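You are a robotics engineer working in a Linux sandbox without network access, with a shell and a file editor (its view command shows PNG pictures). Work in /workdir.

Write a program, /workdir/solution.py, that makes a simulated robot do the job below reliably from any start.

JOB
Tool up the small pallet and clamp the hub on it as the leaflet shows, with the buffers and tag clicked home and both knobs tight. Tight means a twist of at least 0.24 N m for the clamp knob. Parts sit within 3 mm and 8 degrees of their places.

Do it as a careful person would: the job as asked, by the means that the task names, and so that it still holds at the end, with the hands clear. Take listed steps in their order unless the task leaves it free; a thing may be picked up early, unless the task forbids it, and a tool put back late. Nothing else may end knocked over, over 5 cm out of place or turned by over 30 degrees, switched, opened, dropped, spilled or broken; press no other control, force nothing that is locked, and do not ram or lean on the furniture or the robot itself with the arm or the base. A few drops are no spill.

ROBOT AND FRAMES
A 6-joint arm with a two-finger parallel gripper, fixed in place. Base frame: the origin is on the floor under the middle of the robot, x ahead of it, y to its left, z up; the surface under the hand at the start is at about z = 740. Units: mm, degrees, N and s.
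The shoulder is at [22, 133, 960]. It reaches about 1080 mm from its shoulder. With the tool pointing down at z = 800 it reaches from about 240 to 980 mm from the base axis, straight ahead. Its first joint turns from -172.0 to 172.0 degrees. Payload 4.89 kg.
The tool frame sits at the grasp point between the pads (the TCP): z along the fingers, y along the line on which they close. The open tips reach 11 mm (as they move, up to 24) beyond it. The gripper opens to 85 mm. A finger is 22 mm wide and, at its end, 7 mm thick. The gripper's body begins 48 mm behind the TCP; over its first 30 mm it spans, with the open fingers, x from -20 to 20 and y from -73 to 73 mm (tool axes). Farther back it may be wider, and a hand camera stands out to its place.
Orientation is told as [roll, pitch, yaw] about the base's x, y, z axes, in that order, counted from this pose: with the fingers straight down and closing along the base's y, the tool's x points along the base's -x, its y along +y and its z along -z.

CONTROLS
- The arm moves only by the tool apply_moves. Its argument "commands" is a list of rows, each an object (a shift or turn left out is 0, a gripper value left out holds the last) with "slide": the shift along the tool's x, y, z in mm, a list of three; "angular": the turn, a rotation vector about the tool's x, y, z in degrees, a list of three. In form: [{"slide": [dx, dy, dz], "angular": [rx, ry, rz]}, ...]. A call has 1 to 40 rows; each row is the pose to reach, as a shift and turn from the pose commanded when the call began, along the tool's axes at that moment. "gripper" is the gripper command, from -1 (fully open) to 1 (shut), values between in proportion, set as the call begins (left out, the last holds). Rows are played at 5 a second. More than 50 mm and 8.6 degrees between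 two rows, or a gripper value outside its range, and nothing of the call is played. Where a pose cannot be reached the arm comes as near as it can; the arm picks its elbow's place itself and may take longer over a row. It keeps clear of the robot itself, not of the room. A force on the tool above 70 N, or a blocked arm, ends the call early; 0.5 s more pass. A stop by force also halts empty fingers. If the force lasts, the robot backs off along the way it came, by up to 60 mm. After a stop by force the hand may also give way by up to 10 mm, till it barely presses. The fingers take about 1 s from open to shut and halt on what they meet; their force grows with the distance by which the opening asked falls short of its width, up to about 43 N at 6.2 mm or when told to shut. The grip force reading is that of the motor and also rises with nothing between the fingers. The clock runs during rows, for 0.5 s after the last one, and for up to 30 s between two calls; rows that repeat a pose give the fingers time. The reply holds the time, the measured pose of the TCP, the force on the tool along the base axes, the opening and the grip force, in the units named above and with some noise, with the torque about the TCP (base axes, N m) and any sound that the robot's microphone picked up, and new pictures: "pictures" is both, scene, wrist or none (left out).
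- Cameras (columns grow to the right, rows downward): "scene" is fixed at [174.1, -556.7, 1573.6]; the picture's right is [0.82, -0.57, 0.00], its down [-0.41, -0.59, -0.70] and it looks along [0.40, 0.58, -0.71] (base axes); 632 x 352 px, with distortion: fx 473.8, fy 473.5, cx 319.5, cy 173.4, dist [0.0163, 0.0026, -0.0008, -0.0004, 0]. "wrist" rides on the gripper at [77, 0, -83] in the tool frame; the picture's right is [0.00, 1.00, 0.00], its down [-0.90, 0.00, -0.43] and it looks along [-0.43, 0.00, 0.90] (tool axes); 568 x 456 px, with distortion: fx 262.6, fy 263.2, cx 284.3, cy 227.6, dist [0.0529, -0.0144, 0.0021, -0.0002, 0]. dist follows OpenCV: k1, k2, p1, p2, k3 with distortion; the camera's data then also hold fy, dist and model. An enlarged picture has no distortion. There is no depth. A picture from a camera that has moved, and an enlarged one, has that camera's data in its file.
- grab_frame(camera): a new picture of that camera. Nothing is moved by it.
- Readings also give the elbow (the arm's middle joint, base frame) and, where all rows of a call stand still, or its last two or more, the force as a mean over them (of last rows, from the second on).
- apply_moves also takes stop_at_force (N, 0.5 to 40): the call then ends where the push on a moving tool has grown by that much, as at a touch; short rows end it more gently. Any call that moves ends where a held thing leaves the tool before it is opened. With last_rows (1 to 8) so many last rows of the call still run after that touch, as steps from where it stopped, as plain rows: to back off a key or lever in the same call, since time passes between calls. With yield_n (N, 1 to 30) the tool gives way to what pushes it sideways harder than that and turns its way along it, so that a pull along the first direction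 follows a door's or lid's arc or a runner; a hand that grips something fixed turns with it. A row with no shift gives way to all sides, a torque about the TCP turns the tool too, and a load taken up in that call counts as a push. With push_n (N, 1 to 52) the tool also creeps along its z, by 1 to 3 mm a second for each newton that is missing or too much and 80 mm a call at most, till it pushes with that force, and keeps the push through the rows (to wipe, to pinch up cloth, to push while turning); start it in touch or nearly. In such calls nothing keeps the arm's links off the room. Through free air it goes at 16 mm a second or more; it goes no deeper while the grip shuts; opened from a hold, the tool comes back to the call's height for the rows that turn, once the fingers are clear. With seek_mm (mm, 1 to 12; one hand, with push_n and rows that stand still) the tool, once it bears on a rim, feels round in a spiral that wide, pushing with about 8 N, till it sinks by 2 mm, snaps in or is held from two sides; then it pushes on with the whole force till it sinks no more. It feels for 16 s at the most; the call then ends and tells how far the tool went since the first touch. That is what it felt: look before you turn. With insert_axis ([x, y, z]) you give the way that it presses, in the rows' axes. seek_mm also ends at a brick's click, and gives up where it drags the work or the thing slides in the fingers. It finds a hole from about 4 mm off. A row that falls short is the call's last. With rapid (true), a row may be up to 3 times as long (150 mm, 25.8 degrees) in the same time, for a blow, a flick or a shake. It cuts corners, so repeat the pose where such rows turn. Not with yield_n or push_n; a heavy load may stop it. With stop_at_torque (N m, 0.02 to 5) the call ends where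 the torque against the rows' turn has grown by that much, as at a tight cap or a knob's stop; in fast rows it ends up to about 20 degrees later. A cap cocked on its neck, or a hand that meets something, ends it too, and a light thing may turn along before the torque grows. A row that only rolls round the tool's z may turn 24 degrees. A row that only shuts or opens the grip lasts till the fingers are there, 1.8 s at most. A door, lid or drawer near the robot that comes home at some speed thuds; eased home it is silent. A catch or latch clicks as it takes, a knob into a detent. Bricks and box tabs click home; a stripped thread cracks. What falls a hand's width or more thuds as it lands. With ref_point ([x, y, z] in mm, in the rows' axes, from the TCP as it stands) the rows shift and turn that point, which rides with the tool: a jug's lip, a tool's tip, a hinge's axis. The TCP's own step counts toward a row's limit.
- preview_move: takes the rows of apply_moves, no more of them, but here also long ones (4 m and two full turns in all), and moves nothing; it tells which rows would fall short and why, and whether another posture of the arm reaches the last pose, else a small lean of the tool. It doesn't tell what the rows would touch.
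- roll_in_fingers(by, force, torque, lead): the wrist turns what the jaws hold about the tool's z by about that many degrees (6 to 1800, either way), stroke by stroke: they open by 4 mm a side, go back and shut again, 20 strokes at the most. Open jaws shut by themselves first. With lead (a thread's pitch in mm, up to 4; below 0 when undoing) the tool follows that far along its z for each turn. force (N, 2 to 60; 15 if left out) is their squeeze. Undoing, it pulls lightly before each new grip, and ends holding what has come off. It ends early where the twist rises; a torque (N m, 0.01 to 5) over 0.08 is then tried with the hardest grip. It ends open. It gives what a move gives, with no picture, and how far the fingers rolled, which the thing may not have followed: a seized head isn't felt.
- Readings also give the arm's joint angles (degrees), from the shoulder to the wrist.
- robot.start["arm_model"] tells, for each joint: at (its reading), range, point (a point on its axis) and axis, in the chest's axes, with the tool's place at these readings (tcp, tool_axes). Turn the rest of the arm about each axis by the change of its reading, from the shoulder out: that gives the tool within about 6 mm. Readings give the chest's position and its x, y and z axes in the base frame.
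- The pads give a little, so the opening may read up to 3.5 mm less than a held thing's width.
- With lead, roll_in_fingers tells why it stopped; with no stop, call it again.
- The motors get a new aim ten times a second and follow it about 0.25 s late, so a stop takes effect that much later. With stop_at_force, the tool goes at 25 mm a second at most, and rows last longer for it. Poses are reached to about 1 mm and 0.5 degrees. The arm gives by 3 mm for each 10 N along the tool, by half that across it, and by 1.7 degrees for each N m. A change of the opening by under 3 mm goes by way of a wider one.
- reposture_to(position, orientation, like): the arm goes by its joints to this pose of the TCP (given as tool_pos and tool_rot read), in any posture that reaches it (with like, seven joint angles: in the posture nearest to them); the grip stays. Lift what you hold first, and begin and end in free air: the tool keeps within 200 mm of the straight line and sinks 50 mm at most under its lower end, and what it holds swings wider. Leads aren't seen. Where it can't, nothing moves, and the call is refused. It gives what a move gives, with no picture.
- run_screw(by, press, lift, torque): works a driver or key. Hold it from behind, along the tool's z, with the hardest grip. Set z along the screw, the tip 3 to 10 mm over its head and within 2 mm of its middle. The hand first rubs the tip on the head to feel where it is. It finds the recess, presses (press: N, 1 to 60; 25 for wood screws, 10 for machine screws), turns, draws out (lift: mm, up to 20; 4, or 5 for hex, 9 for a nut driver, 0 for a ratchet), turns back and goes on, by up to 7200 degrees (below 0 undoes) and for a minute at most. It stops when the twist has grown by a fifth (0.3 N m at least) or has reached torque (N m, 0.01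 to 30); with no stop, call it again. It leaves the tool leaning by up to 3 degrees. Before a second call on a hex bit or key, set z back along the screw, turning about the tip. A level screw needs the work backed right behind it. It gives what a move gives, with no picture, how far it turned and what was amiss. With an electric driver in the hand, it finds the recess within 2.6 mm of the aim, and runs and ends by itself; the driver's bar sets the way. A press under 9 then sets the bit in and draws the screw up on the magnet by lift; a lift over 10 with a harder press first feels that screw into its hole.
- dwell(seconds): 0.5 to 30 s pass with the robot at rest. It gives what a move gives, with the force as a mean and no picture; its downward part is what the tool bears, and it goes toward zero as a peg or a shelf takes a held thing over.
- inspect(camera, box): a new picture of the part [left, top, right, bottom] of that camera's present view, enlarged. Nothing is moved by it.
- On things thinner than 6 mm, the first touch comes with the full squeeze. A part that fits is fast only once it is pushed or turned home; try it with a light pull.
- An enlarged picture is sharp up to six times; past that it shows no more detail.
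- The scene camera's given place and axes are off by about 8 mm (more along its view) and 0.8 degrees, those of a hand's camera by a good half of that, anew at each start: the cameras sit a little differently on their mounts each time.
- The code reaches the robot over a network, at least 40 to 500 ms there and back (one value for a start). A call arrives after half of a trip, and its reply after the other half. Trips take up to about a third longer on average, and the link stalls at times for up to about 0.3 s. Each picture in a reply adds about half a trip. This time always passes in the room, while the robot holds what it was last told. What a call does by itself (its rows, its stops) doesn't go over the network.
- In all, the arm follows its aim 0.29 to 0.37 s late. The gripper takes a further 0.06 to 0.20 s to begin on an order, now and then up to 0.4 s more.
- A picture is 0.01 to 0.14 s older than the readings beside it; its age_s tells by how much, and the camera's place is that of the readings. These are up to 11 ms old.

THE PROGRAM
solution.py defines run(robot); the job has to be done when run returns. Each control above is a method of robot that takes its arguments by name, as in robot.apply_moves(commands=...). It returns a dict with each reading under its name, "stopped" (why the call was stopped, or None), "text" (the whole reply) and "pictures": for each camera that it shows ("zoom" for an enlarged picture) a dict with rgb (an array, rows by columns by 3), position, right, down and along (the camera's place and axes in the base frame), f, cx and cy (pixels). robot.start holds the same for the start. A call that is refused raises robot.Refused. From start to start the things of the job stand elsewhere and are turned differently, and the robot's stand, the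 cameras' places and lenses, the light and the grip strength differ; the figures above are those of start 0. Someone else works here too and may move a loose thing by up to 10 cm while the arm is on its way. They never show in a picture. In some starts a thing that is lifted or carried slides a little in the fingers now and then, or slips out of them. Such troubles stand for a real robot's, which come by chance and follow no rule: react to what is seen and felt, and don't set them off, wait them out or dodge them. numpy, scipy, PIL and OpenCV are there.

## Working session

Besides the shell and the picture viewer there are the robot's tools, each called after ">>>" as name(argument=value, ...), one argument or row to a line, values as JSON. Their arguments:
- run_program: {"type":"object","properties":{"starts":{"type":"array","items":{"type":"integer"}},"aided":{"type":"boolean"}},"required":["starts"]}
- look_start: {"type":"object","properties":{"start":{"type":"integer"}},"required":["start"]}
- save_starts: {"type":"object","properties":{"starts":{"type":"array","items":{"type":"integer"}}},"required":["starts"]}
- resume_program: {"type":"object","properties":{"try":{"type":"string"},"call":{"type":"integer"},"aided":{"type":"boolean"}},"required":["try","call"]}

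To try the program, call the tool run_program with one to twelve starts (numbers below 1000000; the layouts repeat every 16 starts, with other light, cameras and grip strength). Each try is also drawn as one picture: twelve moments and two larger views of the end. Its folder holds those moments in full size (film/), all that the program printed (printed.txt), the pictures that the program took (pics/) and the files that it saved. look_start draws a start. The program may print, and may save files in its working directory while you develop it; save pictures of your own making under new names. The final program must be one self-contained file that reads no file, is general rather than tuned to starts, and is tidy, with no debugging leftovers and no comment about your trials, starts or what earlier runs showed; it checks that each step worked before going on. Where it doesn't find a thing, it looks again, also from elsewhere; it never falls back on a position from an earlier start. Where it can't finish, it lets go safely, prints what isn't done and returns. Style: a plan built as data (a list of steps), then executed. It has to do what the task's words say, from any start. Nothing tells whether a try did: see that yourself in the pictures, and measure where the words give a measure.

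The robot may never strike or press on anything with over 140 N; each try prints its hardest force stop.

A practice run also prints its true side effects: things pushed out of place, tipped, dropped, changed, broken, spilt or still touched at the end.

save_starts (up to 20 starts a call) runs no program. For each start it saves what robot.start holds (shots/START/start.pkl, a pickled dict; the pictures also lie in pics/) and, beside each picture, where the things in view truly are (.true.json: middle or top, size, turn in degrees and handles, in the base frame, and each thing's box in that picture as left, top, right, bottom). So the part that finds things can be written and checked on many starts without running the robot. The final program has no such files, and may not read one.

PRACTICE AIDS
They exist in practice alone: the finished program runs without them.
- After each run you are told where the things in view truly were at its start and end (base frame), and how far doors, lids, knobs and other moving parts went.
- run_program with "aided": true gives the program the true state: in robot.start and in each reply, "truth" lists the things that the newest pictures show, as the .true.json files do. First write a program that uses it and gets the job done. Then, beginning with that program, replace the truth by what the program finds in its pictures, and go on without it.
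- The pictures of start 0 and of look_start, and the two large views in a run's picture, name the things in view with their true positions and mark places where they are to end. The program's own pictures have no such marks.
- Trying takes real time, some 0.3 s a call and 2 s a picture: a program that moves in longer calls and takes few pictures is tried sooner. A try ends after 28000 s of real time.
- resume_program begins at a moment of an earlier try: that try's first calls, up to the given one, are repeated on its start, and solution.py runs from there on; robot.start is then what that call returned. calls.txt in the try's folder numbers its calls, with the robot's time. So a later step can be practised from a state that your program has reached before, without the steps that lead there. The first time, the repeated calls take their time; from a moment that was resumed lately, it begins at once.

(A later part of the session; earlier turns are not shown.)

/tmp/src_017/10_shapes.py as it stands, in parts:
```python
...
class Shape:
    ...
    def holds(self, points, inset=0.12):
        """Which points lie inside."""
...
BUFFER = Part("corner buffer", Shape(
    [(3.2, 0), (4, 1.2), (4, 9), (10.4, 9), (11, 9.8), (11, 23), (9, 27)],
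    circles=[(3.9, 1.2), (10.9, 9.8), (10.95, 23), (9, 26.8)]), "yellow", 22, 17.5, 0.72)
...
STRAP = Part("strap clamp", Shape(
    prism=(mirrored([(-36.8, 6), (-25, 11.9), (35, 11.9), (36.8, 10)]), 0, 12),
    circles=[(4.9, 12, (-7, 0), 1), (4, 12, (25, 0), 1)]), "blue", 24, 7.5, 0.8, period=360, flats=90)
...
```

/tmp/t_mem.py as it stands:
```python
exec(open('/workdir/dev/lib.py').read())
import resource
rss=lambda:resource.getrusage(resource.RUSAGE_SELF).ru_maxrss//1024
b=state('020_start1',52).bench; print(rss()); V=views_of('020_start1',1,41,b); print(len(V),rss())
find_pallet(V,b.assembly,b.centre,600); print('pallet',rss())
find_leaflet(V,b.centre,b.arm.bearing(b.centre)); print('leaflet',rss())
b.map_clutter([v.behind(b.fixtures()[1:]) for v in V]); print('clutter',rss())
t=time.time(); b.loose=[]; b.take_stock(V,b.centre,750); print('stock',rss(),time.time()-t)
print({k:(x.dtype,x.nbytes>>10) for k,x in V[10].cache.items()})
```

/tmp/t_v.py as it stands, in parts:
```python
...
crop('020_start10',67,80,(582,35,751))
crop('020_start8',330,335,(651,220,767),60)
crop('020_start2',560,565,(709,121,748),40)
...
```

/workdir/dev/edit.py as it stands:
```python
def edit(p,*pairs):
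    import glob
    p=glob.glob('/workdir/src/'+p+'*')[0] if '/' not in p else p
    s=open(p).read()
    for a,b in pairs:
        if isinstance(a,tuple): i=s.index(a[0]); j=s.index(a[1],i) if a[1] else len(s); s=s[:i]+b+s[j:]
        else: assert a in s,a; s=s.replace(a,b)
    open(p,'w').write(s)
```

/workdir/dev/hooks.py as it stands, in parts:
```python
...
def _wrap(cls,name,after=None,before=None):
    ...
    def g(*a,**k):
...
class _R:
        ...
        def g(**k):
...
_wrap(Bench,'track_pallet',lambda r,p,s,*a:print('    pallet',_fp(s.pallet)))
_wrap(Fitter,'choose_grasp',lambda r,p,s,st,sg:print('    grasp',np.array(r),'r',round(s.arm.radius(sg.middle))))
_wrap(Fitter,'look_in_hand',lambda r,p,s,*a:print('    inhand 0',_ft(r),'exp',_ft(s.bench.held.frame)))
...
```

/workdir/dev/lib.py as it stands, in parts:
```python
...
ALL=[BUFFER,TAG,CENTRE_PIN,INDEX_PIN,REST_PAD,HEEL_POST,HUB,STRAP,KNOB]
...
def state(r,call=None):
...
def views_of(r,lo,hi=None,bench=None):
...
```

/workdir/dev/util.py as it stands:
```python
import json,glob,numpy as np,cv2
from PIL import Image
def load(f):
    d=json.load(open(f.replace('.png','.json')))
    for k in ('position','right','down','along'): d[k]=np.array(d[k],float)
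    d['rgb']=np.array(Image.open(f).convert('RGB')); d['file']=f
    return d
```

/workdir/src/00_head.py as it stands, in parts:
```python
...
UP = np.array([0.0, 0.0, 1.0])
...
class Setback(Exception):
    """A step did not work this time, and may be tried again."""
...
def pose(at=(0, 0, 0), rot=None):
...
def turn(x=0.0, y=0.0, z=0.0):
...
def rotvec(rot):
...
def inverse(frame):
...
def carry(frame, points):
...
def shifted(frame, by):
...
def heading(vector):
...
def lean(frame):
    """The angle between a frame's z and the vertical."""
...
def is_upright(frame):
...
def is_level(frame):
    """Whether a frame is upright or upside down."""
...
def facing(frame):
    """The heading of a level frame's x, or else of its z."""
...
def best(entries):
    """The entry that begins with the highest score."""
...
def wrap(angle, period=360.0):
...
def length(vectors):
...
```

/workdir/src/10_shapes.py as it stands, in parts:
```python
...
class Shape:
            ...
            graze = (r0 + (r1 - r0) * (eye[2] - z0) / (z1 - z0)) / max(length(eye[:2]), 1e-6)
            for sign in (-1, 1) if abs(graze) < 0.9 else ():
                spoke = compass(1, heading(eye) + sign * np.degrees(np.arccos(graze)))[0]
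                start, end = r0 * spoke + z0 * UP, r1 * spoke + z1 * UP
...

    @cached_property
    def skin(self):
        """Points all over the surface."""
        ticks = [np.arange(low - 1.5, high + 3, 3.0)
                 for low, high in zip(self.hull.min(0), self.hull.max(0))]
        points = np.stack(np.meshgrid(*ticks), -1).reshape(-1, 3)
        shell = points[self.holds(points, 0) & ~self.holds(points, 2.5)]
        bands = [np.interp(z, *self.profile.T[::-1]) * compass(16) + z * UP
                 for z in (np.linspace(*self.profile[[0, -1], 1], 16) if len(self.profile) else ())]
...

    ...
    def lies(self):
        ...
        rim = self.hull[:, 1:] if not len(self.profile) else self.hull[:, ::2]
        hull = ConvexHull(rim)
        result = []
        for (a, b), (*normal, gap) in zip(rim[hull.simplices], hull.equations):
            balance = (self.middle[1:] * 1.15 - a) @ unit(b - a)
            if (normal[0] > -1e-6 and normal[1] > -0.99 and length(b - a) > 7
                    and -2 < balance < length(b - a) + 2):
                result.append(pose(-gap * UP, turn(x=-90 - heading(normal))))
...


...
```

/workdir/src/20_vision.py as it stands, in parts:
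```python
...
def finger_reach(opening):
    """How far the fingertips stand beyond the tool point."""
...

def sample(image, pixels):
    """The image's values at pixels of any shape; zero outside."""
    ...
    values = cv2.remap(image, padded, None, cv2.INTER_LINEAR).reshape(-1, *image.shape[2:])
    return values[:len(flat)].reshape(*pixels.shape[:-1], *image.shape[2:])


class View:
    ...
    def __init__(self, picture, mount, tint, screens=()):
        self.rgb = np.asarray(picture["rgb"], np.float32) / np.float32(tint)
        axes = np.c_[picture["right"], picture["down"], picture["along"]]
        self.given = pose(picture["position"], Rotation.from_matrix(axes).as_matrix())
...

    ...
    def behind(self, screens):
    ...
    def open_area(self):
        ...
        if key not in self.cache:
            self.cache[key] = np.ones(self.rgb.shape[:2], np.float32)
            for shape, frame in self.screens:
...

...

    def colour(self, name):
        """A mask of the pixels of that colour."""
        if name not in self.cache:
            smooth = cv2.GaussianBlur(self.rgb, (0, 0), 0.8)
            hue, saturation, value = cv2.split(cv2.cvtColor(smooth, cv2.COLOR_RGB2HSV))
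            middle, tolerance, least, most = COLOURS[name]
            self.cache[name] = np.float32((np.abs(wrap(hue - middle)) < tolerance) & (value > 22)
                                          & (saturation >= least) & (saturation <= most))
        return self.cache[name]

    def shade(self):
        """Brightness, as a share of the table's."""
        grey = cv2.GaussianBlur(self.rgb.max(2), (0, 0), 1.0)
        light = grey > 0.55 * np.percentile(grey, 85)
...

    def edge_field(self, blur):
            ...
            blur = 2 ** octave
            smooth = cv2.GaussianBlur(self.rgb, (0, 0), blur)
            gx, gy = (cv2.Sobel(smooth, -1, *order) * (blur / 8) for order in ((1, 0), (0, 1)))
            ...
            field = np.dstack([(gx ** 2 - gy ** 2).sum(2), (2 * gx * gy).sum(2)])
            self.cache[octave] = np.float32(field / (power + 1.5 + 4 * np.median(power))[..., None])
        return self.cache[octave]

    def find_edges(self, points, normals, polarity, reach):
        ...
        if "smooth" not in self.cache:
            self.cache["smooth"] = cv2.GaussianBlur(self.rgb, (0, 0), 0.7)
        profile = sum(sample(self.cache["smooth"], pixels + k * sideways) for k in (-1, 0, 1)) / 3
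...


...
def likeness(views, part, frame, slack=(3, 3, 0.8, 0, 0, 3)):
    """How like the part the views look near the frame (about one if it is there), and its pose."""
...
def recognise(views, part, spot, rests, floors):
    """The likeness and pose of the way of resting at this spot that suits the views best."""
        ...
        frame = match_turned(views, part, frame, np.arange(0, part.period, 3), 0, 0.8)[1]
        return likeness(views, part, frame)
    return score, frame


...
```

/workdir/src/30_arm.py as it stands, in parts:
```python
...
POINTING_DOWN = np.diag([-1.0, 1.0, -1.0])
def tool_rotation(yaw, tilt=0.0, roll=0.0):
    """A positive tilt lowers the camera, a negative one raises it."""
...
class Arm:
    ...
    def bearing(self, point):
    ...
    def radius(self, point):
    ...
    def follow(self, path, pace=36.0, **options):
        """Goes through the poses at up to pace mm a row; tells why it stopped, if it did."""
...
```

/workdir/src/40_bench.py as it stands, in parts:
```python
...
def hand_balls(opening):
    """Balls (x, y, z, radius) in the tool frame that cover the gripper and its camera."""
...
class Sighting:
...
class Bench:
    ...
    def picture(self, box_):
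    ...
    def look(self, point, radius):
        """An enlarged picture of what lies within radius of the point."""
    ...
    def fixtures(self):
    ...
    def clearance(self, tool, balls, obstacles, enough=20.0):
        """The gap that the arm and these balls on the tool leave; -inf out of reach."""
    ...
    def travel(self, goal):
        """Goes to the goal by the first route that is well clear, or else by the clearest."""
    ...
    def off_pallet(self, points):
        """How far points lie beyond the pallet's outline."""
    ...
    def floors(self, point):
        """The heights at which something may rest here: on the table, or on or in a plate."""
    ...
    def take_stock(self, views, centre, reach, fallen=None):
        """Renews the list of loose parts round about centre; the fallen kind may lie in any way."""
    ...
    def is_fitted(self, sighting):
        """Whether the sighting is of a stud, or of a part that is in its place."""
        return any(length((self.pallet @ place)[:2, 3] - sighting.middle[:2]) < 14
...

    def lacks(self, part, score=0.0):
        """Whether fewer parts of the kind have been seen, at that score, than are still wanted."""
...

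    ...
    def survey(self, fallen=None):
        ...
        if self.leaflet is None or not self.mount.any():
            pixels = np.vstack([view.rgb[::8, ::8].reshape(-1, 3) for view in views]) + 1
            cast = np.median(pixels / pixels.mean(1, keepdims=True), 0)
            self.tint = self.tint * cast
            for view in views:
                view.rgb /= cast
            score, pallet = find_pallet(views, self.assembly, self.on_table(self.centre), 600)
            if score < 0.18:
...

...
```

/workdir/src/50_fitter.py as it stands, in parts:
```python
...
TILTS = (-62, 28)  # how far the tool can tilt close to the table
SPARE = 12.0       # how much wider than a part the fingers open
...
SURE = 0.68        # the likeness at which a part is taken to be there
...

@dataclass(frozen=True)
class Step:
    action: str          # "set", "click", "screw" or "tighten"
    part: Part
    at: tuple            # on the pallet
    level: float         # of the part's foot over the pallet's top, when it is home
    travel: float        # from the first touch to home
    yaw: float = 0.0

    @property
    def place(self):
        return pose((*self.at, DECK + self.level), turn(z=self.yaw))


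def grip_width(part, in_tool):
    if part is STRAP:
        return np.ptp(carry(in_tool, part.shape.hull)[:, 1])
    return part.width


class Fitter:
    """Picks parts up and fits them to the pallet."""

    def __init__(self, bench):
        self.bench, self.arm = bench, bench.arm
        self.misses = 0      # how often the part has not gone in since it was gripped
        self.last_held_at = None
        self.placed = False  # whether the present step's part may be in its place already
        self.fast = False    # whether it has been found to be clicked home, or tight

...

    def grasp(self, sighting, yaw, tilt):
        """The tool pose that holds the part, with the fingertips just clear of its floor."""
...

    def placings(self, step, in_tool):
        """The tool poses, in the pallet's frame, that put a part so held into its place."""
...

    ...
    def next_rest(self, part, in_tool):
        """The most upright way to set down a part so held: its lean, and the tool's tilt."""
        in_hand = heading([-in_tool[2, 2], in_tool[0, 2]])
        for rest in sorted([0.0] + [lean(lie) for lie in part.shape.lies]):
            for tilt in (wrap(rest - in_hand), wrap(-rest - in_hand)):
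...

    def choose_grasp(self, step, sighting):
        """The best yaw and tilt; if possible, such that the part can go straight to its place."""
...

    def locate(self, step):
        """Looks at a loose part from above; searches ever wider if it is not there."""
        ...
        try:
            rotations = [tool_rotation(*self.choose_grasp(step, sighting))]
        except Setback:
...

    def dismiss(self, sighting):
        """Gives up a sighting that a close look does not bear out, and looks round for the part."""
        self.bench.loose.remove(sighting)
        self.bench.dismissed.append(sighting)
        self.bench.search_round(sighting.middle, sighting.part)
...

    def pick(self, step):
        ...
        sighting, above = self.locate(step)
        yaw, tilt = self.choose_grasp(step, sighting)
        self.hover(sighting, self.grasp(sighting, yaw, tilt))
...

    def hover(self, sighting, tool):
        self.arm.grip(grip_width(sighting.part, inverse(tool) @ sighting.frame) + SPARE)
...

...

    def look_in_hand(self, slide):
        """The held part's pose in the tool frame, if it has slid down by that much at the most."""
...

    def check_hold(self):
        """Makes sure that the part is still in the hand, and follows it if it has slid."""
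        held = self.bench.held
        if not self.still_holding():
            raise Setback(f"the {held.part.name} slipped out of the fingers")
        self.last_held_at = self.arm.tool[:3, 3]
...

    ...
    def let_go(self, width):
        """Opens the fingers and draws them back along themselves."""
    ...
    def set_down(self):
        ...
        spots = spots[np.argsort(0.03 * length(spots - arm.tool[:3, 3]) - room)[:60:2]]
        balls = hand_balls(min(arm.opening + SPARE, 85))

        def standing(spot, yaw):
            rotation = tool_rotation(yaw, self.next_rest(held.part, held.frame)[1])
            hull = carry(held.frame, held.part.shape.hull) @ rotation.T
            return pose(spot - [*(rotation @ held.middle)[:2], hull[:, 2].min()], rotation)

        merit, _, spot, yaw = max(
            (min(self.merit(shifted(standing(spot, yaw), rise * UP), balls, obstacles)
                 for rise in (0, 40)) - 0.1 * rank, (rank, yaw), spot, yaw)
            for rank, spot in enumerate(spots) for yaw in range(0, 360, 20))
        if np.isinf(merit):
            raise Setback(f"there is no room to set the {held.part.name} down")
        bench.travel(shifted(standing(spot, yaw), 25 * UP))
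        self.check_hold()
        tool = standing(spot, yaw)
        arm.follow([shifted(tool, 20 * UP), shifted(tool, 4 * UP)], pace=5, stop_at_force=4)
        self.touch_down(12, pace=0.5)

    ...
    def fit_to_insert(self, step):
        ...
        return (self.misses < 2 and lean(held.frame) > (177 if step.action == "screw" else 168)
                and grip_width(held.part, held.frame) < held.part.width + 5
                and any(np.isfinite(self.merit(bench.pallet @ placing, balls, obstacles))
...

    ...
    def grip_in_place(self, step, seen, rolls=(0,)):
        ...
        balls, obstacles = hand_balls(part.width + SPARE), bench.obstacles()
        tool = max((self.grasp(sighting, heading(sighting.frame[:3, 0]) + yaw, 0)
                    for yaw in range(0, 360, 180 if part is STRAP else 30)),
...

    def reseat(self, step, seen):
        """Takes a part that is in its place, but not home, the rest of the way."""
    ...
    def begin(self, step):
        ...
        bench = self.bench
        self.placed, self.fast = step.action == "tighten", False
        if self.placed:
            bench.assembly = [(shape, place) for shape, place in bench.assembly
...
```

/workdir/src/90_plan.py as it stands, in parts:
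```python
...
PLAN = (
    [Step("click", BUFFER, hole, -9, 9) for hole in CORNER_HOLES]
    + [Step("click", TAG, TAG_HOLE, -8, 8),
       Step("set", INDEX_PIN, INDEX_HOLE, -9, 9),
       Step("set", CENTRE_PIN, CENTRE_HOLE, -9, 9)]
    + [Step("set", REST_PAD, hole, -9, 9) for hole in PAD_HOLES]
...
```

View /workdir/pics/m.png

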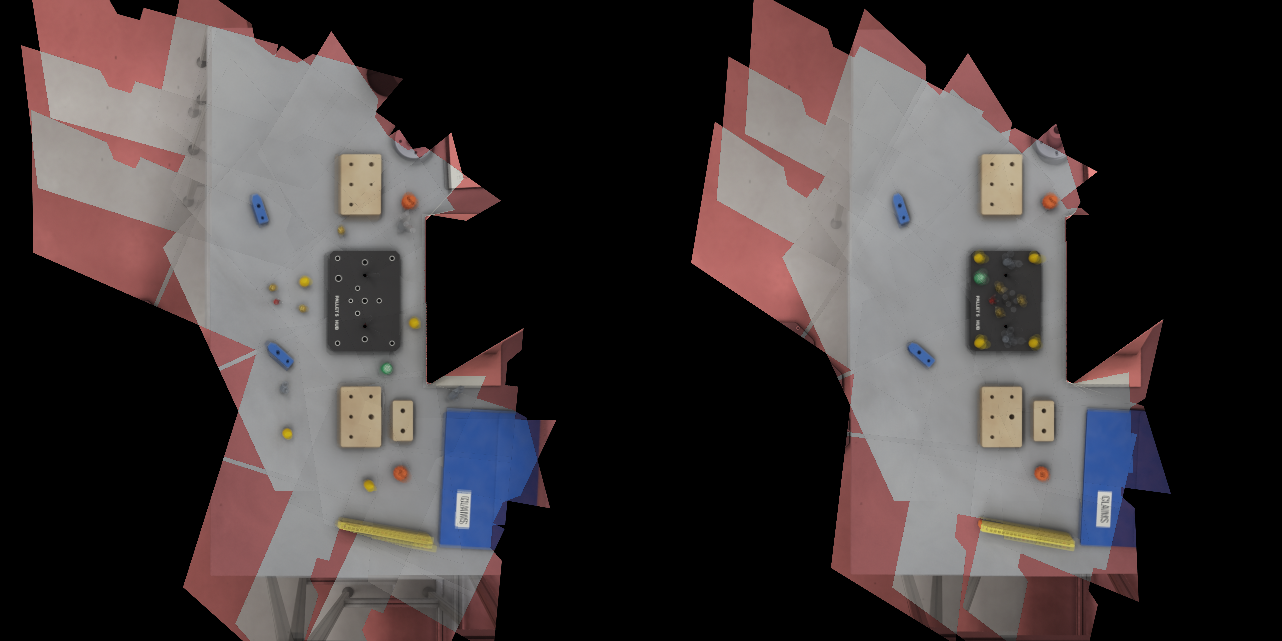

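```bash
cd /workdir && sed -i "s/'020_start8',330,335/'020_start8',165,178/" /tmp/t_v.py && python3 /tmp/t_v.py
```

```text
020_start1 [ 716.51 -190.48  753.23] pallet gap 217.35795142152597 clutter [5.02] [('heel post', 93)]
0 [-99, -3, -2, -3, -3, -2, -2, -3, -2, -2, -1]
30 [-18, -2, -2, -1, -2, -3, -2, -2, -3, -3, -3]
60 [-3, -3, -3, -3, -4, -3, -3, -3, -3, -3, -3]
90 [-3, -3, -3, -3, -3, -4, -3, -4, -4, -3, -3]
120 [-10, -4, -3, -3, -3, -4, -3, -3, -4, -3, -3]
150 [-99, -99, -99, -99, -99, -99, -99, -99, -99, -99, -99]
180 [-25, -2, -2, -2, -2, -3, -2, -2, -3, -3, -3]
210 [-3, -3, -3, -3, -3, -2, -2, -3, -2, -2, -2]
240 [-4, -3, -3, -3, -3, -4, -3, -3, -4, -3, -2]
270 [-4, -3, -3, -3, -3, -4, -3, -4, -4, -3, -3]
300 [-5, -3, -3, -3, -4, -4, -3, -3, -4, -3, -3]
330 [-99, -4, -3, -3, -3, -4, -3, -4, -4, -3, -3]
020_start10 [581.99  33.38 751.32] pallet gap 40.03655855193054 clutter [55.14] [('strap clamp', 56), ('data tag', 114)]
-95 [-3, -3, -2, -2, -3, -3, -3, -3, -3, -3, -2]
85 [-3, -3, -3, -3, -3, -3, -3, -3, -3, -2, -2]
```

View /workdir/pics/m.png

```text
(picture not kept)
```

```bash
cd /workdir && cp -r src /tmp/src_020 && python3 - <<'EOF'
exec(open('/workdir/dev/lib.py').read())
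print({p.name:[round(lean(r)) for r in p.rests] for p in ALL})
exec(open('/workdir/dev/edit.py').read())
edit('10',
('''    @cached_property
    def skin(self):
        """Points all over the surface."""
        ticks = [np.arange(low - 1.5, high + 3, 3.0)
                 for low, high in zip(self.hull.min(0), self.hull.max(0))]
        points = np.stack(np.meshgrid(*ticks), -1).reshape(-1, 3)
        shell = points[self.holds(points, 0) & ~self.holds(points, 2.5)]
''','''    def filling(self, step):
        """Points all through the shape."""
        ticks = [np.arange(low + step / 2, high, step)
                 for low, high in zip(self.hull.min(0), self.hull.max(0))]
        points = np.stack(np.meshgrid(*ticks), -1).reshape(-1, 3)
        return points[self.holds(points, 0)]

    @cached_property
    def skin(self):
        """Points all over the surface."""
        points = self.filling(3.0)
        shell = points[~self.holds(points, 2.5)]
'''),
('''        hull = ConvexHull(rim)
''','''        hull, centre_of_mass = ConvexHull(rim), self.filling(1.0).mean(0)[1:]
'''),
('(self.middle[1:] * 1.15 - a)','(centre_of_mass - a)'),
('-2 < balance < length(b - a) + 2','-0.5 < balance < length(b - a) + 0.5'))
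edit('20',
('''def sample(image, pixels):''','''def packed(image):
    """The image in hundredths, which takes half of the memory."""
    return np.int16(np.rint(100 * np.minimum(image, 327)))


def sample(image, pixels):'''),
('''    return values[:len(flat)].reshape(*pixels.shape[:-1], *image.shape[2:])
''','''    values = values[:len(flat)] / np.float32(100 if image.dtype == np.int16 else 1)
    return values.reshape(*pixels.shape[:-1], *image.shape[2:])
'''),
('''        self.rgb = np.asarray(picture["rgb"], np.float32) / np.float32(tint)
''','''        self.rgb, self.tint = np.asarray(picture["rgb"]), tint
'''),
('''np.ones(self.rgb.shape[:2], np.float32)''','''np.ones(self.rgb.shape[:2], np.uint8)'''),
('''    def colour(self, name):''','''    def blurred(self, blur):
        """The picture without its colour cast, spread by blur px."""
        return cv2.GaussianBlur(self.rgb / np.float32(self.tint), (0, 0), blur)

    def colour(self, name):'''),
('''            smooth = cv2.GaussianBlur(self.rgb, (0, 0), 0.8)
            hue, saturation, value = cv2.split(cv2.cvtColor(smooth, cv2.COLOR_RGB2HSV))
''','''            hue, saturation, value = cv2.split(cv2.cvtColor(self.blurred(0.8), cv2.COLOR_RGB2HSV))
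'''),
('''np.float32((np.abs(wrap(hue - middle)) < tolerance) & (value > 22)
                                          & (saturation''','''np.uint8((np.abs(wrap(hue - middle)) < tolerance) & (value > 22)
                                        & (saturation'''),
('cv2.GaussianBlur(self.rgb.max(2), (0, 0), 1.0)','self.blurred(1.0).max(2)'),
('smooth = cv2.GaussianBlur(self.rgb, (0, 0), blur)','smooth = self.blurred(blur)'),
('cv2.GaussianBlur(self.rgb, (0, 0), 0.7)','packed(self.blurred(0.7))'),
('np.float32(field / (power','packed(field / (power'),
('''        return likeness(views, part, frame)
    return score, frame
''','''        score, frame = likeness(views, part, frame)
    if len(rests) > 1 and len(views) > 1 and 0.3 < score < 0.85:
        propped = frame
        for _ in range(3):
            other, propped = likeness(views, part, propped, (3, 3, 4, 10, 10, 5))
        if other > max(0.85, score + 0.15):
            return other, propped
    return score, frame
'''))
edit('40',
('''.reshape(-1, 3) for view in views]) + 1
            cast = np.median(pixels / pixels.mean(1, keepdims=True), 0)
            self.tint = self.tint * cast
            for view in views:
                view.rgb /= cast
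''','''.reshape(-1, 3) for view in views]) + 1.0
            self.tint = np.median(pixels / pixels.mean(1, keepdims=True), 0)
            for view in views:
                view.tint = self.tint
'''),
(('''        """Whether the sighting is of a stud''','    def lacks'),'''        """Whether the sighting takes up the room of a stud, or of a part that is in its place."""
        own = inverse(self.pallet) @ sighting.frame
        return any(shape.holds(carry(inverse(place) @ own, sighting.part.shape.middle))
                   or sighting.part.shape.holds(carry(inverse(own) @ place, shape.skin), 2.5).any()
                   for shape, place in self.assembly[1:])

'''))
edit('50',
('''def grip_width(part, in_tool):''','''@dataclass(frozen=True)
class Grip:
    tool: np.ndarray
    width: float
    makeshift: bool = False  # good only for getting the part out into the open

    @property
    def opening(self):
        return min(self.width + (0.5 if self.makeshift else 1) * SPARE, 85)

    @property
    def tips(self):
        return carry(self.tool, finger_reach(self.width) * UP)

    @property
    def way_in(self):
        """Poses that the tool takes as it goes in, and as it lifts."""
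        return [self.tool, self.tool @ pose((0, 0, -20)), self.tool @ pose((0, 0, -55)),
                shifted(self.tool, 15 * UP)]

    def repeats(self, other):
        return (length(self.tips - other.tips) < (5 if self.makeshift else 12)
                and abs(self.tool[:3, 1] @ other.tool[:3, 1]) > 0.93)


def grip_width(part, in_tool):'''),
('''        self.last_held_at = None
''','''        self.failed = []     # the grips that have failed in the present step
        self.shut = None     # the opening at which the fingers last closed on a part
        self.last_held_at = None
'''),
(('    def grasp(self, sighting, yaw, tilt):','    def placings'),'''    def waist_grip(self, sighting, yaw, tilt):
        """The grip on the part's waist, with the fingertips clear of its floor."""
        part, frame = sighting.part, sighting.frame
        rotation = tool_rotation(yaw, tilt)
        width = grip_width(part, pose(rot=rotation.T) @ frame)
        waist = carry(frame, part.waist * UP)
        floor = carry(frame, part.shape.hull)[:, 2].min()
        tips = waist + (5 if is_upright(frame) and not tilt else 7) * rotation[:, 2]
        tips[2] = max(tips[2], floor + 1.8 + 11 * abs(rotation[2, 0]))
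        return Grip(pose(tips - finger_reach(width) * rotation[:, 2], rotation), width)

    def makeshift_grips(self, sighting, tilt):
        """Grips with only a corner or the tips of the fingers, or end to end, best first."""
        skin = carry(sighting.frame, sighting.part.shape.skin)
        heights = np.arange(skin[:, 2].min() + 2 + 0.2 * abs(tilt), skin[:, 2].max() - 3, 3)
        turns = np.arange(0, 360, (sighting.part.flats or 15) if is_level(sighting.frame) else 90)
        for aside, height, yaw in product((0, -4, 4, -8, 8), heights, facing(sighting.frame) + turns):
            tips = pose((*sighting.middle[:2], height), tool_rotation(yaw, tilt)) @ pose((aside, 0, 0))
            x, y, z = carry(inverse(tips), skin).T
            between, well_between = (y[np.maximum(np.abs(x) - 11, z) < -inset] for inset in (0, 2.5))
            if len(well_between) and 5 < np.ptp(between) < min(np.ptp(well_between) + 0.7, 78):
                middle, width = (between.min() + between.max()) / 2, np.ptp(between)
                yield Grip(tips @ pose((0, middle, -finger_reach(width))), width, makeshift=True)

'''),
('''        in_hand = heading([-in_tool[2, 2], in_tool[0, 2]])
''','''        if abs(in_tool[1, 2]) > 0.5:
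            return 90.0, 0.0
        in_hand = heading([-in_tool[2, 2], in_tool[0, 2]])
'''),
(('    def choose_grasp(self, step, sighting):','    def locate'),'''    def choose_grip(self, step, sighting):
        """The best grip; if possible, one with which the part can go straight to its place."""
        part, frame, bench = sighting.part, sighting.frame, self.bench
        obstacles = bench.obstacles(without=sighting)
        yaws = facing(frame) + np.arange(0, 360, (part.flats or 10) if is_level(frame) else 180)
        choices = []
        for tilts in ([0], range(TILTS[0], 46, 5)):
            for yaw, tilt in product(yaws, tilts):
                grip = self.waist_grip(sighting, yaw, tilt)
                in_tool, balls = inverse(grip.tool) @ frame, hand_balls(grip.opening)
                if any(map(grip.repeats, self.failed)) or np.isinf(self.merit(grip.tool, balls, obstacles)):
                    continue
                merit = min(self.merit(tool, balls, obstacles) for tool in grip.way_in)
                direct = is_upright(frame) and not tilt and grip.width < part.width + 5
                if direct and part.period > 45:
                    onward = max(self.merit(bench.pallet @ placing, balls, obstacles)
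                                 for placing in self.placings(step, in_tool))
                    direct = np.isfinite(onward)
                    merit += 0.3 * (onward - 9) if direct else 0
                rest, down = self.next_rest(part, in_tool)
                merit -= 3 * (not direct) + 0.2 * rest + 0.02 * (grip.width - part.width)
                merit -= sum(2.5 * max(angle / limit for limit in TILTS) ** 2 for angle in (tilt, down))
                if np.isfinite(merit):
                    choices.append((merit, grip))
            if choices and best(choices)[0] > 3:
                break
        return best(choices)[1] if choices else self.choose_makeshift(sighting, obstacles)

    def choose_makeshift(self, sighting, obstacles):
        """The clearest grip on a part that is hemmed in, even if it may graze something."""
        for tilt in (0, -20, 20, -40, 40):
            choices = [(min(self.bench.clearance(tool, hand_balls(grip.opening), obstacles, 3.0)
                            for tool in grip.way_in), grip)
                       for grip in self.makeshift_grips(sighting, tilt)
                       if not any(map(grip.repeats, self.failed))]
            if choices and best(choices)[0] > -2:
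                return best(choices)[1]
        self.failed.clear()
        raise Setback(f"the {sighting.part.name} cannot be reached")

'''),
('rotations = [tool_rotation(*self.choose_grasp(step, sighting))]','rotations = [self.choose_grip(step, sighting).tool[:3, :3]]'),
(('        yaw, tilt = self.choose_grasp(step, sighting)','        bench.loose.remove(sighting)\n        if arm'),'''        self.hover(self.choose_grip(step, sighting))
        close = bench.look(sighting.middle, part.shape.size + 8).behind(bench.fixtures()[1:])
        score, sighting.frame = recognise([above, close], part, sighting.middle, part.rests,
                                          bench.floors(sighting.middle))
        if score < SURE or bench.is_fitted(sighting):
            self.dismiss(sighting)
        self.close_on(sighting, self.choose_grip(step, sighting))
'''),
(('    def hover(self, sighting, tool):','    def look_in_hand'),'''    def hover(self, grip):
        """Opens the fingers for the grip and stands off from it, unless that is so already."""
        off = inverse(self.arm.aim) @ grip.tool @ pose((0, 0, -50))
        if abs(self.arm.opening - grip.opening) > 1.5:
            self.arm.grip(grip.opening)
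        if length(off[:3, 3]) > 5 or length(rotvec(off)) > 6:
            self.bench.travel(self.arm.aim @ off)

    def close_on(self, sighting, grip):
        """Goes in along the fingers, shuts them on the part, and notes how it lies in them."""
        arm, part, frame = self.arm, sighting.part, sighting.frame
        self.hover(grip)
        self.failed.append(grip)
        if arm.follow([grip.tool @ pose((0, 0, -40)), grip.tool], pace=5, stop_at_force=8):
            self.let_go(grip.opening)
            raise Setback(f"the fingers met something on the way to the {part.name}")
        arm.grip(0)
        if arm.opening < 4 or abs(arm.opening - grip.width) > 3.5 and not grip.makeshift:
            self.let_go(grip.opening)
            raise Setback(f"the fingers did not close on the {part.name}")
        self.failed.pop()
        self.last_held_at, self.shut, self.misses = arm.tool[:3, 3], arm.opening, 2 * grip.makeshift
        held = self.bench.held = Sighting(part, inverse(arm.tool) @ frame, sighting.score)
        if not grip.makeshift:
            flats = part.flats if is_level(frame) else 180
            askew = wrap(facing(frame) - heading(arm.tool[:3, 1]) + 90, flats) if flats else 0
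            held.frame[:3, :3] = arm.tool[:3, :3].T @ turn(z=-askew) @ frame[:3, :3]
            held.frame[1, 3] -= carry(held.frame, part.waist * UP)[1]
            held.frame = self.look_in_hand(0)

'''),
('''        held = self.bench.held
        return abs(self.arm.opening - grip_width(held.part, held.frame)) < 3.5
''','''        return self.arm.opening > 3
'''),
('''        def standing(spot, yaw):
            rotation = tool_rotation(yaw, self.next_rest(held.part, held.frame)[1])
''','''        rest, tilt = self.next_rest(held.part, held.frame)
        spins = (-140, -110, -70, -40, 40, 70, 110, 140) if rest else range(0, 360, 20)

        def standing(spot, spin):
            rotation = tool_rotation(arm.bearing(spot) + spin, tilt)
'''),
('''        merit, _, spot, yaw = max(
            (min(self.merit(shifted(standing(spot, yaw), rise * UP), balls, obstacles)
                 for rise in (0, 40)) - 0.1 * rank, (rank, yaw), spot, yaw)
            for rank, spot in enumerate(spots) for yaw in range(0, 360, 20))
''','''        merit, spot, spin = best(
            (min(self.merit(shifted(standing(spot, spin), rise * UP), balls, obstacles)
                 for rise in (0, 40)) - 0.1 * rank, spot, spin)
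            for rank, spot in enumerate(spots) for spin in spins)
'''),
('''        bench.travel(shifted(standing(spot, yaw), 25 * UP))
        self.check_hold()
        tool = standing(spot, yaw)
''','''        bench.travel(shifted(standing(spot, spin), 25 * UP))
        self.check_hold()
        tool = standing(spot, spin)
'''),
('and grip_width(held.part, held.frame) < held.part.width + 5','and abs(self.arm.opening - held.part.width) < 3.5'),
(('        tool = max((self.grasp(sighting, heading','    def reseat'),'''        self.close_on(sighting, max(
            (self.waist_grip(sighting, facing(sighting.frame) + yaw, 0)
             for yaw in range(0, 360, 180 if part is STRAP else 30)),
            key=lambda grip: min(self.merit(grip.tool @ pose(rot=turn(z=roll)), balls, obstacles)
                                 for roll in rolls)))

'''),
('''        self.placed, self.fast = step.action == "tighten", False
''','''        self.placed, self.fast, self.failed = step.action == "tighten", False, []
'''),
('''        self.shut = None     # the opening at which the fingers last closed on a part
''',''),
('self.last_held_at, self.shut, self.misses = arm.tool[:3, 3], arm.opening, 2 * grip.makeshift','self.last_held_at, self.misses = arm.tool[:3, 3], 2 * grip.makeshift'),
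('''        balls = hand_balls(min(arm.opening + SPARE, 85))

        rest''','''        balls = hand_balls(min(arm.opening + SPARE, 85))
        rest'''))
edit('/workdir/dev/hooks.py',("""_wrap(Fitter,'choose_grasp',lambda r,p,s,st,sg:print('    grasp',np.array(r),'r',round(s.arm.radius(sg.middle))))""",
"""_wrap(Fitter,'choose_grip',lambda r,p,s,st,sg:print('    grasp',Rotation.from_matrix(r.tool[:3,:3]@POINTING_DOWN).as_euler('xyz',degrees=True)[:0:-1].round()*[1,-1],'r',round(s.arm.radius(sg.middle)),('MAKESHIFT w%.0f %s'%(r.width,(r.tips-sg.middle).round())) if r.makeshift else ''))"""))
EOF
cat > /tmp/t_g.py <<'EOF'
exec(open('/workdir/dev/lib.py').read())
print({p.name:[round(lean(r)) for r in p.rests] for p in ALL})
def show(f,s):
    f.failed=[]
    for k in range(3):
        t=time.time()
        try: g=f.choose_grip(PLAN[3],s); print('  ',g.makeshift,round(g.width,1),(g.tips-s.middle).round(1),'closing',round(heading(g.tool[:3,1])),'lean',round(180-lean(g.tool)),'gap',round(f.bench.clearance(g.tool,hand_balls(g.opening),f.bench.obstacles(without=s)),1),round(time.time()-t,1)); f.failed.append(g)
        except Setback as e: print(e)
for r,c in (('020_start1',191),('020_start10',148)):
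    f=state(r,c); b=f.bench; s=max((x for x in b.loose if x.part is BUFFER),key=lambda x:x.score); print(r); show(f,s)
f=state('020_start8',164); b=f.bench; b.held=None; V=views_of('020_start8',165,178,b); t=time.time()
b.take_stock(V,np.array([620,230,740.]),240,BUFFER); print([(s.part.name,round(s.score,2),s.middle.round(),round(lean(s.frame))) for s in b.loose if s.part is BUFFER],time.time()-t)
for s in b.loose:
    if s.part is BUFFER and b.off_pallet(s.middle)<0: show(f,s)
EOF
python3 /tmp/t_g.py; python3 /tmp/t_mem.py | head -6
```

```text
{'corner buffer': [0, 180, 90, 51], 'data tag': [0, 180, 90, 46], 'centre pin': [0, 90, 180], 'index pin': [0, 90, 107], 'rest pad': [0, 180, 90, 65], 'heel post': [0, 90], 'flanged hub': [0, 180], 'strap clamp': [0, 90], 'clamp knob': [0, 90, 180, 59]}
{'corner buffer': [0, 180, 90, 51], 'data tag': [0, 180, 90, 46], 'centre pin': [0, 90, 180], 'index pin': [0, 90], 'rest pad': [0, 180, 90], 'heel post': [0, 90], 'flanged hub': [0, 89, 180], 'strap clamp': [0, 90], 'clamp knob': [0, 90, 180, 59]}
020_start1
   True 8.0 [ 0.  -0.   9.5] closing 90 lean 0 gap 4.2 2.0
   True 7.9 [ 0.  -0.   9.5] closing 120 lean 0 gap 4.1 2.2
   True 7.9 [ 0.  -0.   9.5] closing 150 lean 0 gap 4.2 1.9
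020_start10
   True 28.7 [-0.1 -1.8 -8.9] closing 85 lean 0 gap 10.8 0.1
   True 26.2 [-0.3 -3.1 -2.9] closing 85 lean 0 gap 13.1 0.1
   True 28.7 [ 7.8 -2.5 -8.9] closing 85 lean 0 gap 10.9 0.1
[('corner buffer', np.float64(0.89), array([651., 221., 769.]), 90), ('corner buffer', np.float64(0.58), array([ 821., -451.,  754.]), 0)] 16.640770435333252
   False 22 [-1.3 -0.1 -4.9] closing 92 lean 23 gap 4.0 0.1
   True 27.0 [-0. -0. -9.] closing 2 lean 0 gap 4.0 0.1
   True 27.0 [-0. -0. -3.] closing 2 lean 0 gap 4.0 0.1
97
26 119
pallet 164
leaflet 212
clutter 267
stock 418 32.19241142272949
```

```bash
cd /workdir && ls && wc -l src/*.py && cat build.sh && cat dev/x_drop.py && cat dev/hooks.py
```

```text
brief.sh
build.sh
dev
log.sh
pics
resume.sh
runs
seg.sh
shots
solution.py
src
start0
  107 src/00_head.py
  194 src/10_shapes.py
  405 src/20_vision.py
  152 src/30_arm.py
  340 src/40_bench.py
  517 src/50_fitter.py
   41 src/90_plan.py
 1756 total
#!/bin/bash
cd /workdir; cat src/*.py > solution.py
if [ "$1" != final ]; then cat dev/hooks.py $@ >> solution.py; fi
python3 -c "import solution"
# dev only: lets parts go on the way, to practise recovery
_D={'rng':None,'done':set(),'f':None,'step':None}
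_att=Fitter.attempt
def _attempt(s,step):
    _D['f'],_D['step']=s,step
    if _D['rng'] is None: _D['rng']=np.random.default_rng(int(abs(s.bench.mount[0])*1e6))
    return _att(s,step)
Fitter.attempt=_attempt
_go0=Arm.go
def _go1(s,path,pace=36.0,**k):
    f=_D['f']
    if f and f.bench.held and _D['step'] not in _D['done']:
        _D['done'].add(_D['step'])
        if _D['rng'].random()<0.6:
            n=1+int(_D['rng'].random()*len(path))
            _go0(s,path[:n],pace,**k); print('  INJECT drop',_D['step'].part.name,s.tool[:3,3].round())
            s.grip(s.opening+8); s.grip(0)
            raise Setback('INJECTED')
    return _go0(s,path,pace,**k)
Arm.go=_go1
def _run(robot):
    bench = Bench(robot, [step.part for step in PLAN if step.action != "tighten"])
    fitter = Fitter(bench); persist(lambda: bench.survey() or bench.loose, 3)
    for step in PLAN[:-2]:
        fitter.begin(step)
        if not persist(lambda: fitter.attempt(step), 9):
            print('NOT DONE',step.part.name); persist(fitter.withdraw,2); break


# DEV HOOKS
import time as _time, traceback as _tb, pickle as _pk
np.set_printoptions(suppress=True,linewidth=200,precision=2)
_S={'n':0,'pic':0}
def _fp(T): return f"{T[:3,3].round(1)} lean{lean(T):.1f} yaw{heading(T[:3,0]):.1f}"
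def _ft(T): return f"{T[:3,3].round(2)} ax{np.degrees(T[:2,2]).round(1)} yaw{heading(T[:3,0]):.1f}"
def _wrap(cls,name,after=None,before=None):
    f=getattr(cls,name) if cls else globals()[name]
    def g(*a,**k):
        pre=before(*a,**k) if before else None
        r=f(*a,**k)
        if after: after(r,pre,*a,**k)
        return r
    setattr(cls,name,g) if cls else globals().__setitem__(name,g)
class _R:
    def __init__(s,r): s.r=r; s.start=r.start; s.Refused=r.Refused
    def __getattr__(s,n):
        def g(**k):
            r=getattr(s.r,n)(**k); _S['n']+=1
            if n=='inspect': _S['pic']+=1; print(f"      #{_S['n']} pic{_S['pic']}")
            elif 'tool_pos' in r:
                ex={a:b for a,b in r.items() if a in('heard','fingers rolled','strokes','the tool went since the first touch')}
                print(f"      #{_S['n']} t{r['clock']} {n[:5]} {len(k.get('commands',[]))}",{a:(round(b,2) if isinstance(b,float) else b) for a,b in k.items() if a!='commands'},r['tool_pos'],r['tool_rot'],'F',r['wrist_force'],'Mz',r['moment'][2],'o',r['opening'],(r['stopped'] or '')[:110],ex or '')
            return r
        return g
_wrap(None,'calibrate',lambda r,p,*a:print('  calib',r[0],_fp(r[1]),round(r[2],3)))
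_wrap(None,'find_pallet',lambda r,p,*a:print('  find_pallet',round(r[0],2),_fp(r[1])))
_wrap(None,'find_leaflet',lambda r,p,*a:print('  leaflet',round(r[0],2),_fp(r[1])))
def _m(r,p,*a,**k):
    import sys
    f=sys._getframe(2); 
    while f.f_code.co_name.startswith('<'): f=f.f_back
    if f.f_code.co_name in('track_pallet',): print('     match',f.f_code.co_name,round(r[0],2),(r[1]-a[2])[:3,3])
_wrap(None,'match',_m); _wrap(None,'match_turned',_m)
_wrap(Bench,'take_stock',lambda r,p,s,*a,**k:print('  stock','; '.join(f"{x.part.name} {x.score:.2f} {x.middle.round(0)}"+(f" LEAN{lean(x.frame):.0f}" if lean(x.frame)>1 else '') for x in s.loose if x not in p)),lambda s,*a,**k:list(s.loose))
_wrap(Bench,'track_pallet',lambda r,p,s,*a:print('    pallet',_fp(s.pallet)))
_wrap(Fitter,'choose_grip',lambda r,p,s,st,sg:print('    grasp',Rotation.from_matrix(r.tool[:3,:3]@POINTING_DOWN).as_euler('xyz',degrees=True)[:0:-1].round()*[1,-1],'r',round(s.arm.radius(sg.middle)),('MAKESHIFT w%.0f %s'%(r.width,(r.tips-sg.middle).round())) if r.makeshift else ''))
_wrap(Fitter,'look_in_hand',lambda r,p,s,*a:print('    inhand 0',_ft(r),'exp',_ft(s.bench.held.frame)))
def _lk(r,p,*a,**k):
    import sys
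    n=sys._getframe(2).f_code.co_name
    if n in('pick','locate','examine'): print('     match',n,'likeness',round(r[0],2),_fp(r[1]))
_wrap(None,'likeness',_lk); _wrap(None,'recognise',_lk)
def _mt(r,p,*a,**k): _S.setdefault('mt',[]).append(round(float(r[0]),2))
_wrap(None,'match_turned',_mt)
_wrap(Fitter,'examine',lambda r,p,s,st:print('    examine',None if r is None else (r-st.place)[:3,3].round(1),max(_S['mt'])),lambda *a:_S.update(mt=[]))
_wrap(Fitter,'reseat',None,lambda *a:print('  reseat'))
_wrap(Fitter,'lower',lambda r,p,s,h,*a,**k:print('    lower left',round(r,2),'xy',(s.arm.tool-h)[:2,3],s.arm.sounds))
_wrap(Fitter,'attempt',None,lambda s,st:print(f"== {st.part.name} {st.at} call {_S['n']} t{s.arm.reply['clock']} cpu{_time.process_time():.0f}"))
import io as _io, zlib as _z, base64 as _b64
def _names():
    N={}
    for k,v in list(globals().items()):
        if isinstance(v,Part): N[k]=v; N[k+'.shape']=v.shape
        elif isinstance(v,Shape): N[k]=v
    for i,st in enumerate(PLAN): N[f'PLAN{i}']=st
    return N
def _dump(f,st):
    ids={id(v):k for k,v in _names().items()}; ids[id(f.arm.robot)]='robot'
    class P(_pk.Pickler):
        def persistent_id(s,o):
            if isinstance(o,type) and globals().get(o.__name__) is o and o.__name__ in('Fitter','Bench','Arm','Sighting','View'): return 'cls:'+o.__name__
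            if isinstance(o,np.ndarray) and o.ndim==3 and o.dtype==np.uint8: return 'img:%d,%d'%o.shape[:2]
            return ids.get(id(o))
    b=_io.BytesIO(); P(b).dump((f,PLAN.index(st),_S['n'])); open(f"state_{_S['n']}.bin",'wb').write(_z.compress(b.getvalue()))
def _load(text,robot):
    N=_names(); N['robot']=robot
    class U(_pk.Unpickler):
        def persistent_load(s,k):
            return globals()[k[4:]] if k[:4]=='cls:' else np.zeros((*map(int,k[4:].split(',')),3),np.uint8) if k[:4]=='img:' else N[k]
    f,i,_S['n']=U(_io.BytesIO(_z.decompress(_b64.b64decode(text)))).load(); return f,i
_wrap(Fitter,'attempt',None,_dump)
_wrap(Fitter,'insert',None,_dump)
_wrap(Fitter,'set_down',None,lambda s,*a:print('  set_down',_ft(s.bench.held.frame)))
_run=run
def run(robot):
    t=_time.time()
    try: _run(_R(robot))
    except Exception: print('CRASH',_tb.format_exc())
    print('\n'*3+' '*2600+f"calls {_S['n']} pics {_S['pic']} cpu {_time.process_time():.0f} real {_time.time()-t:.0f}")
```

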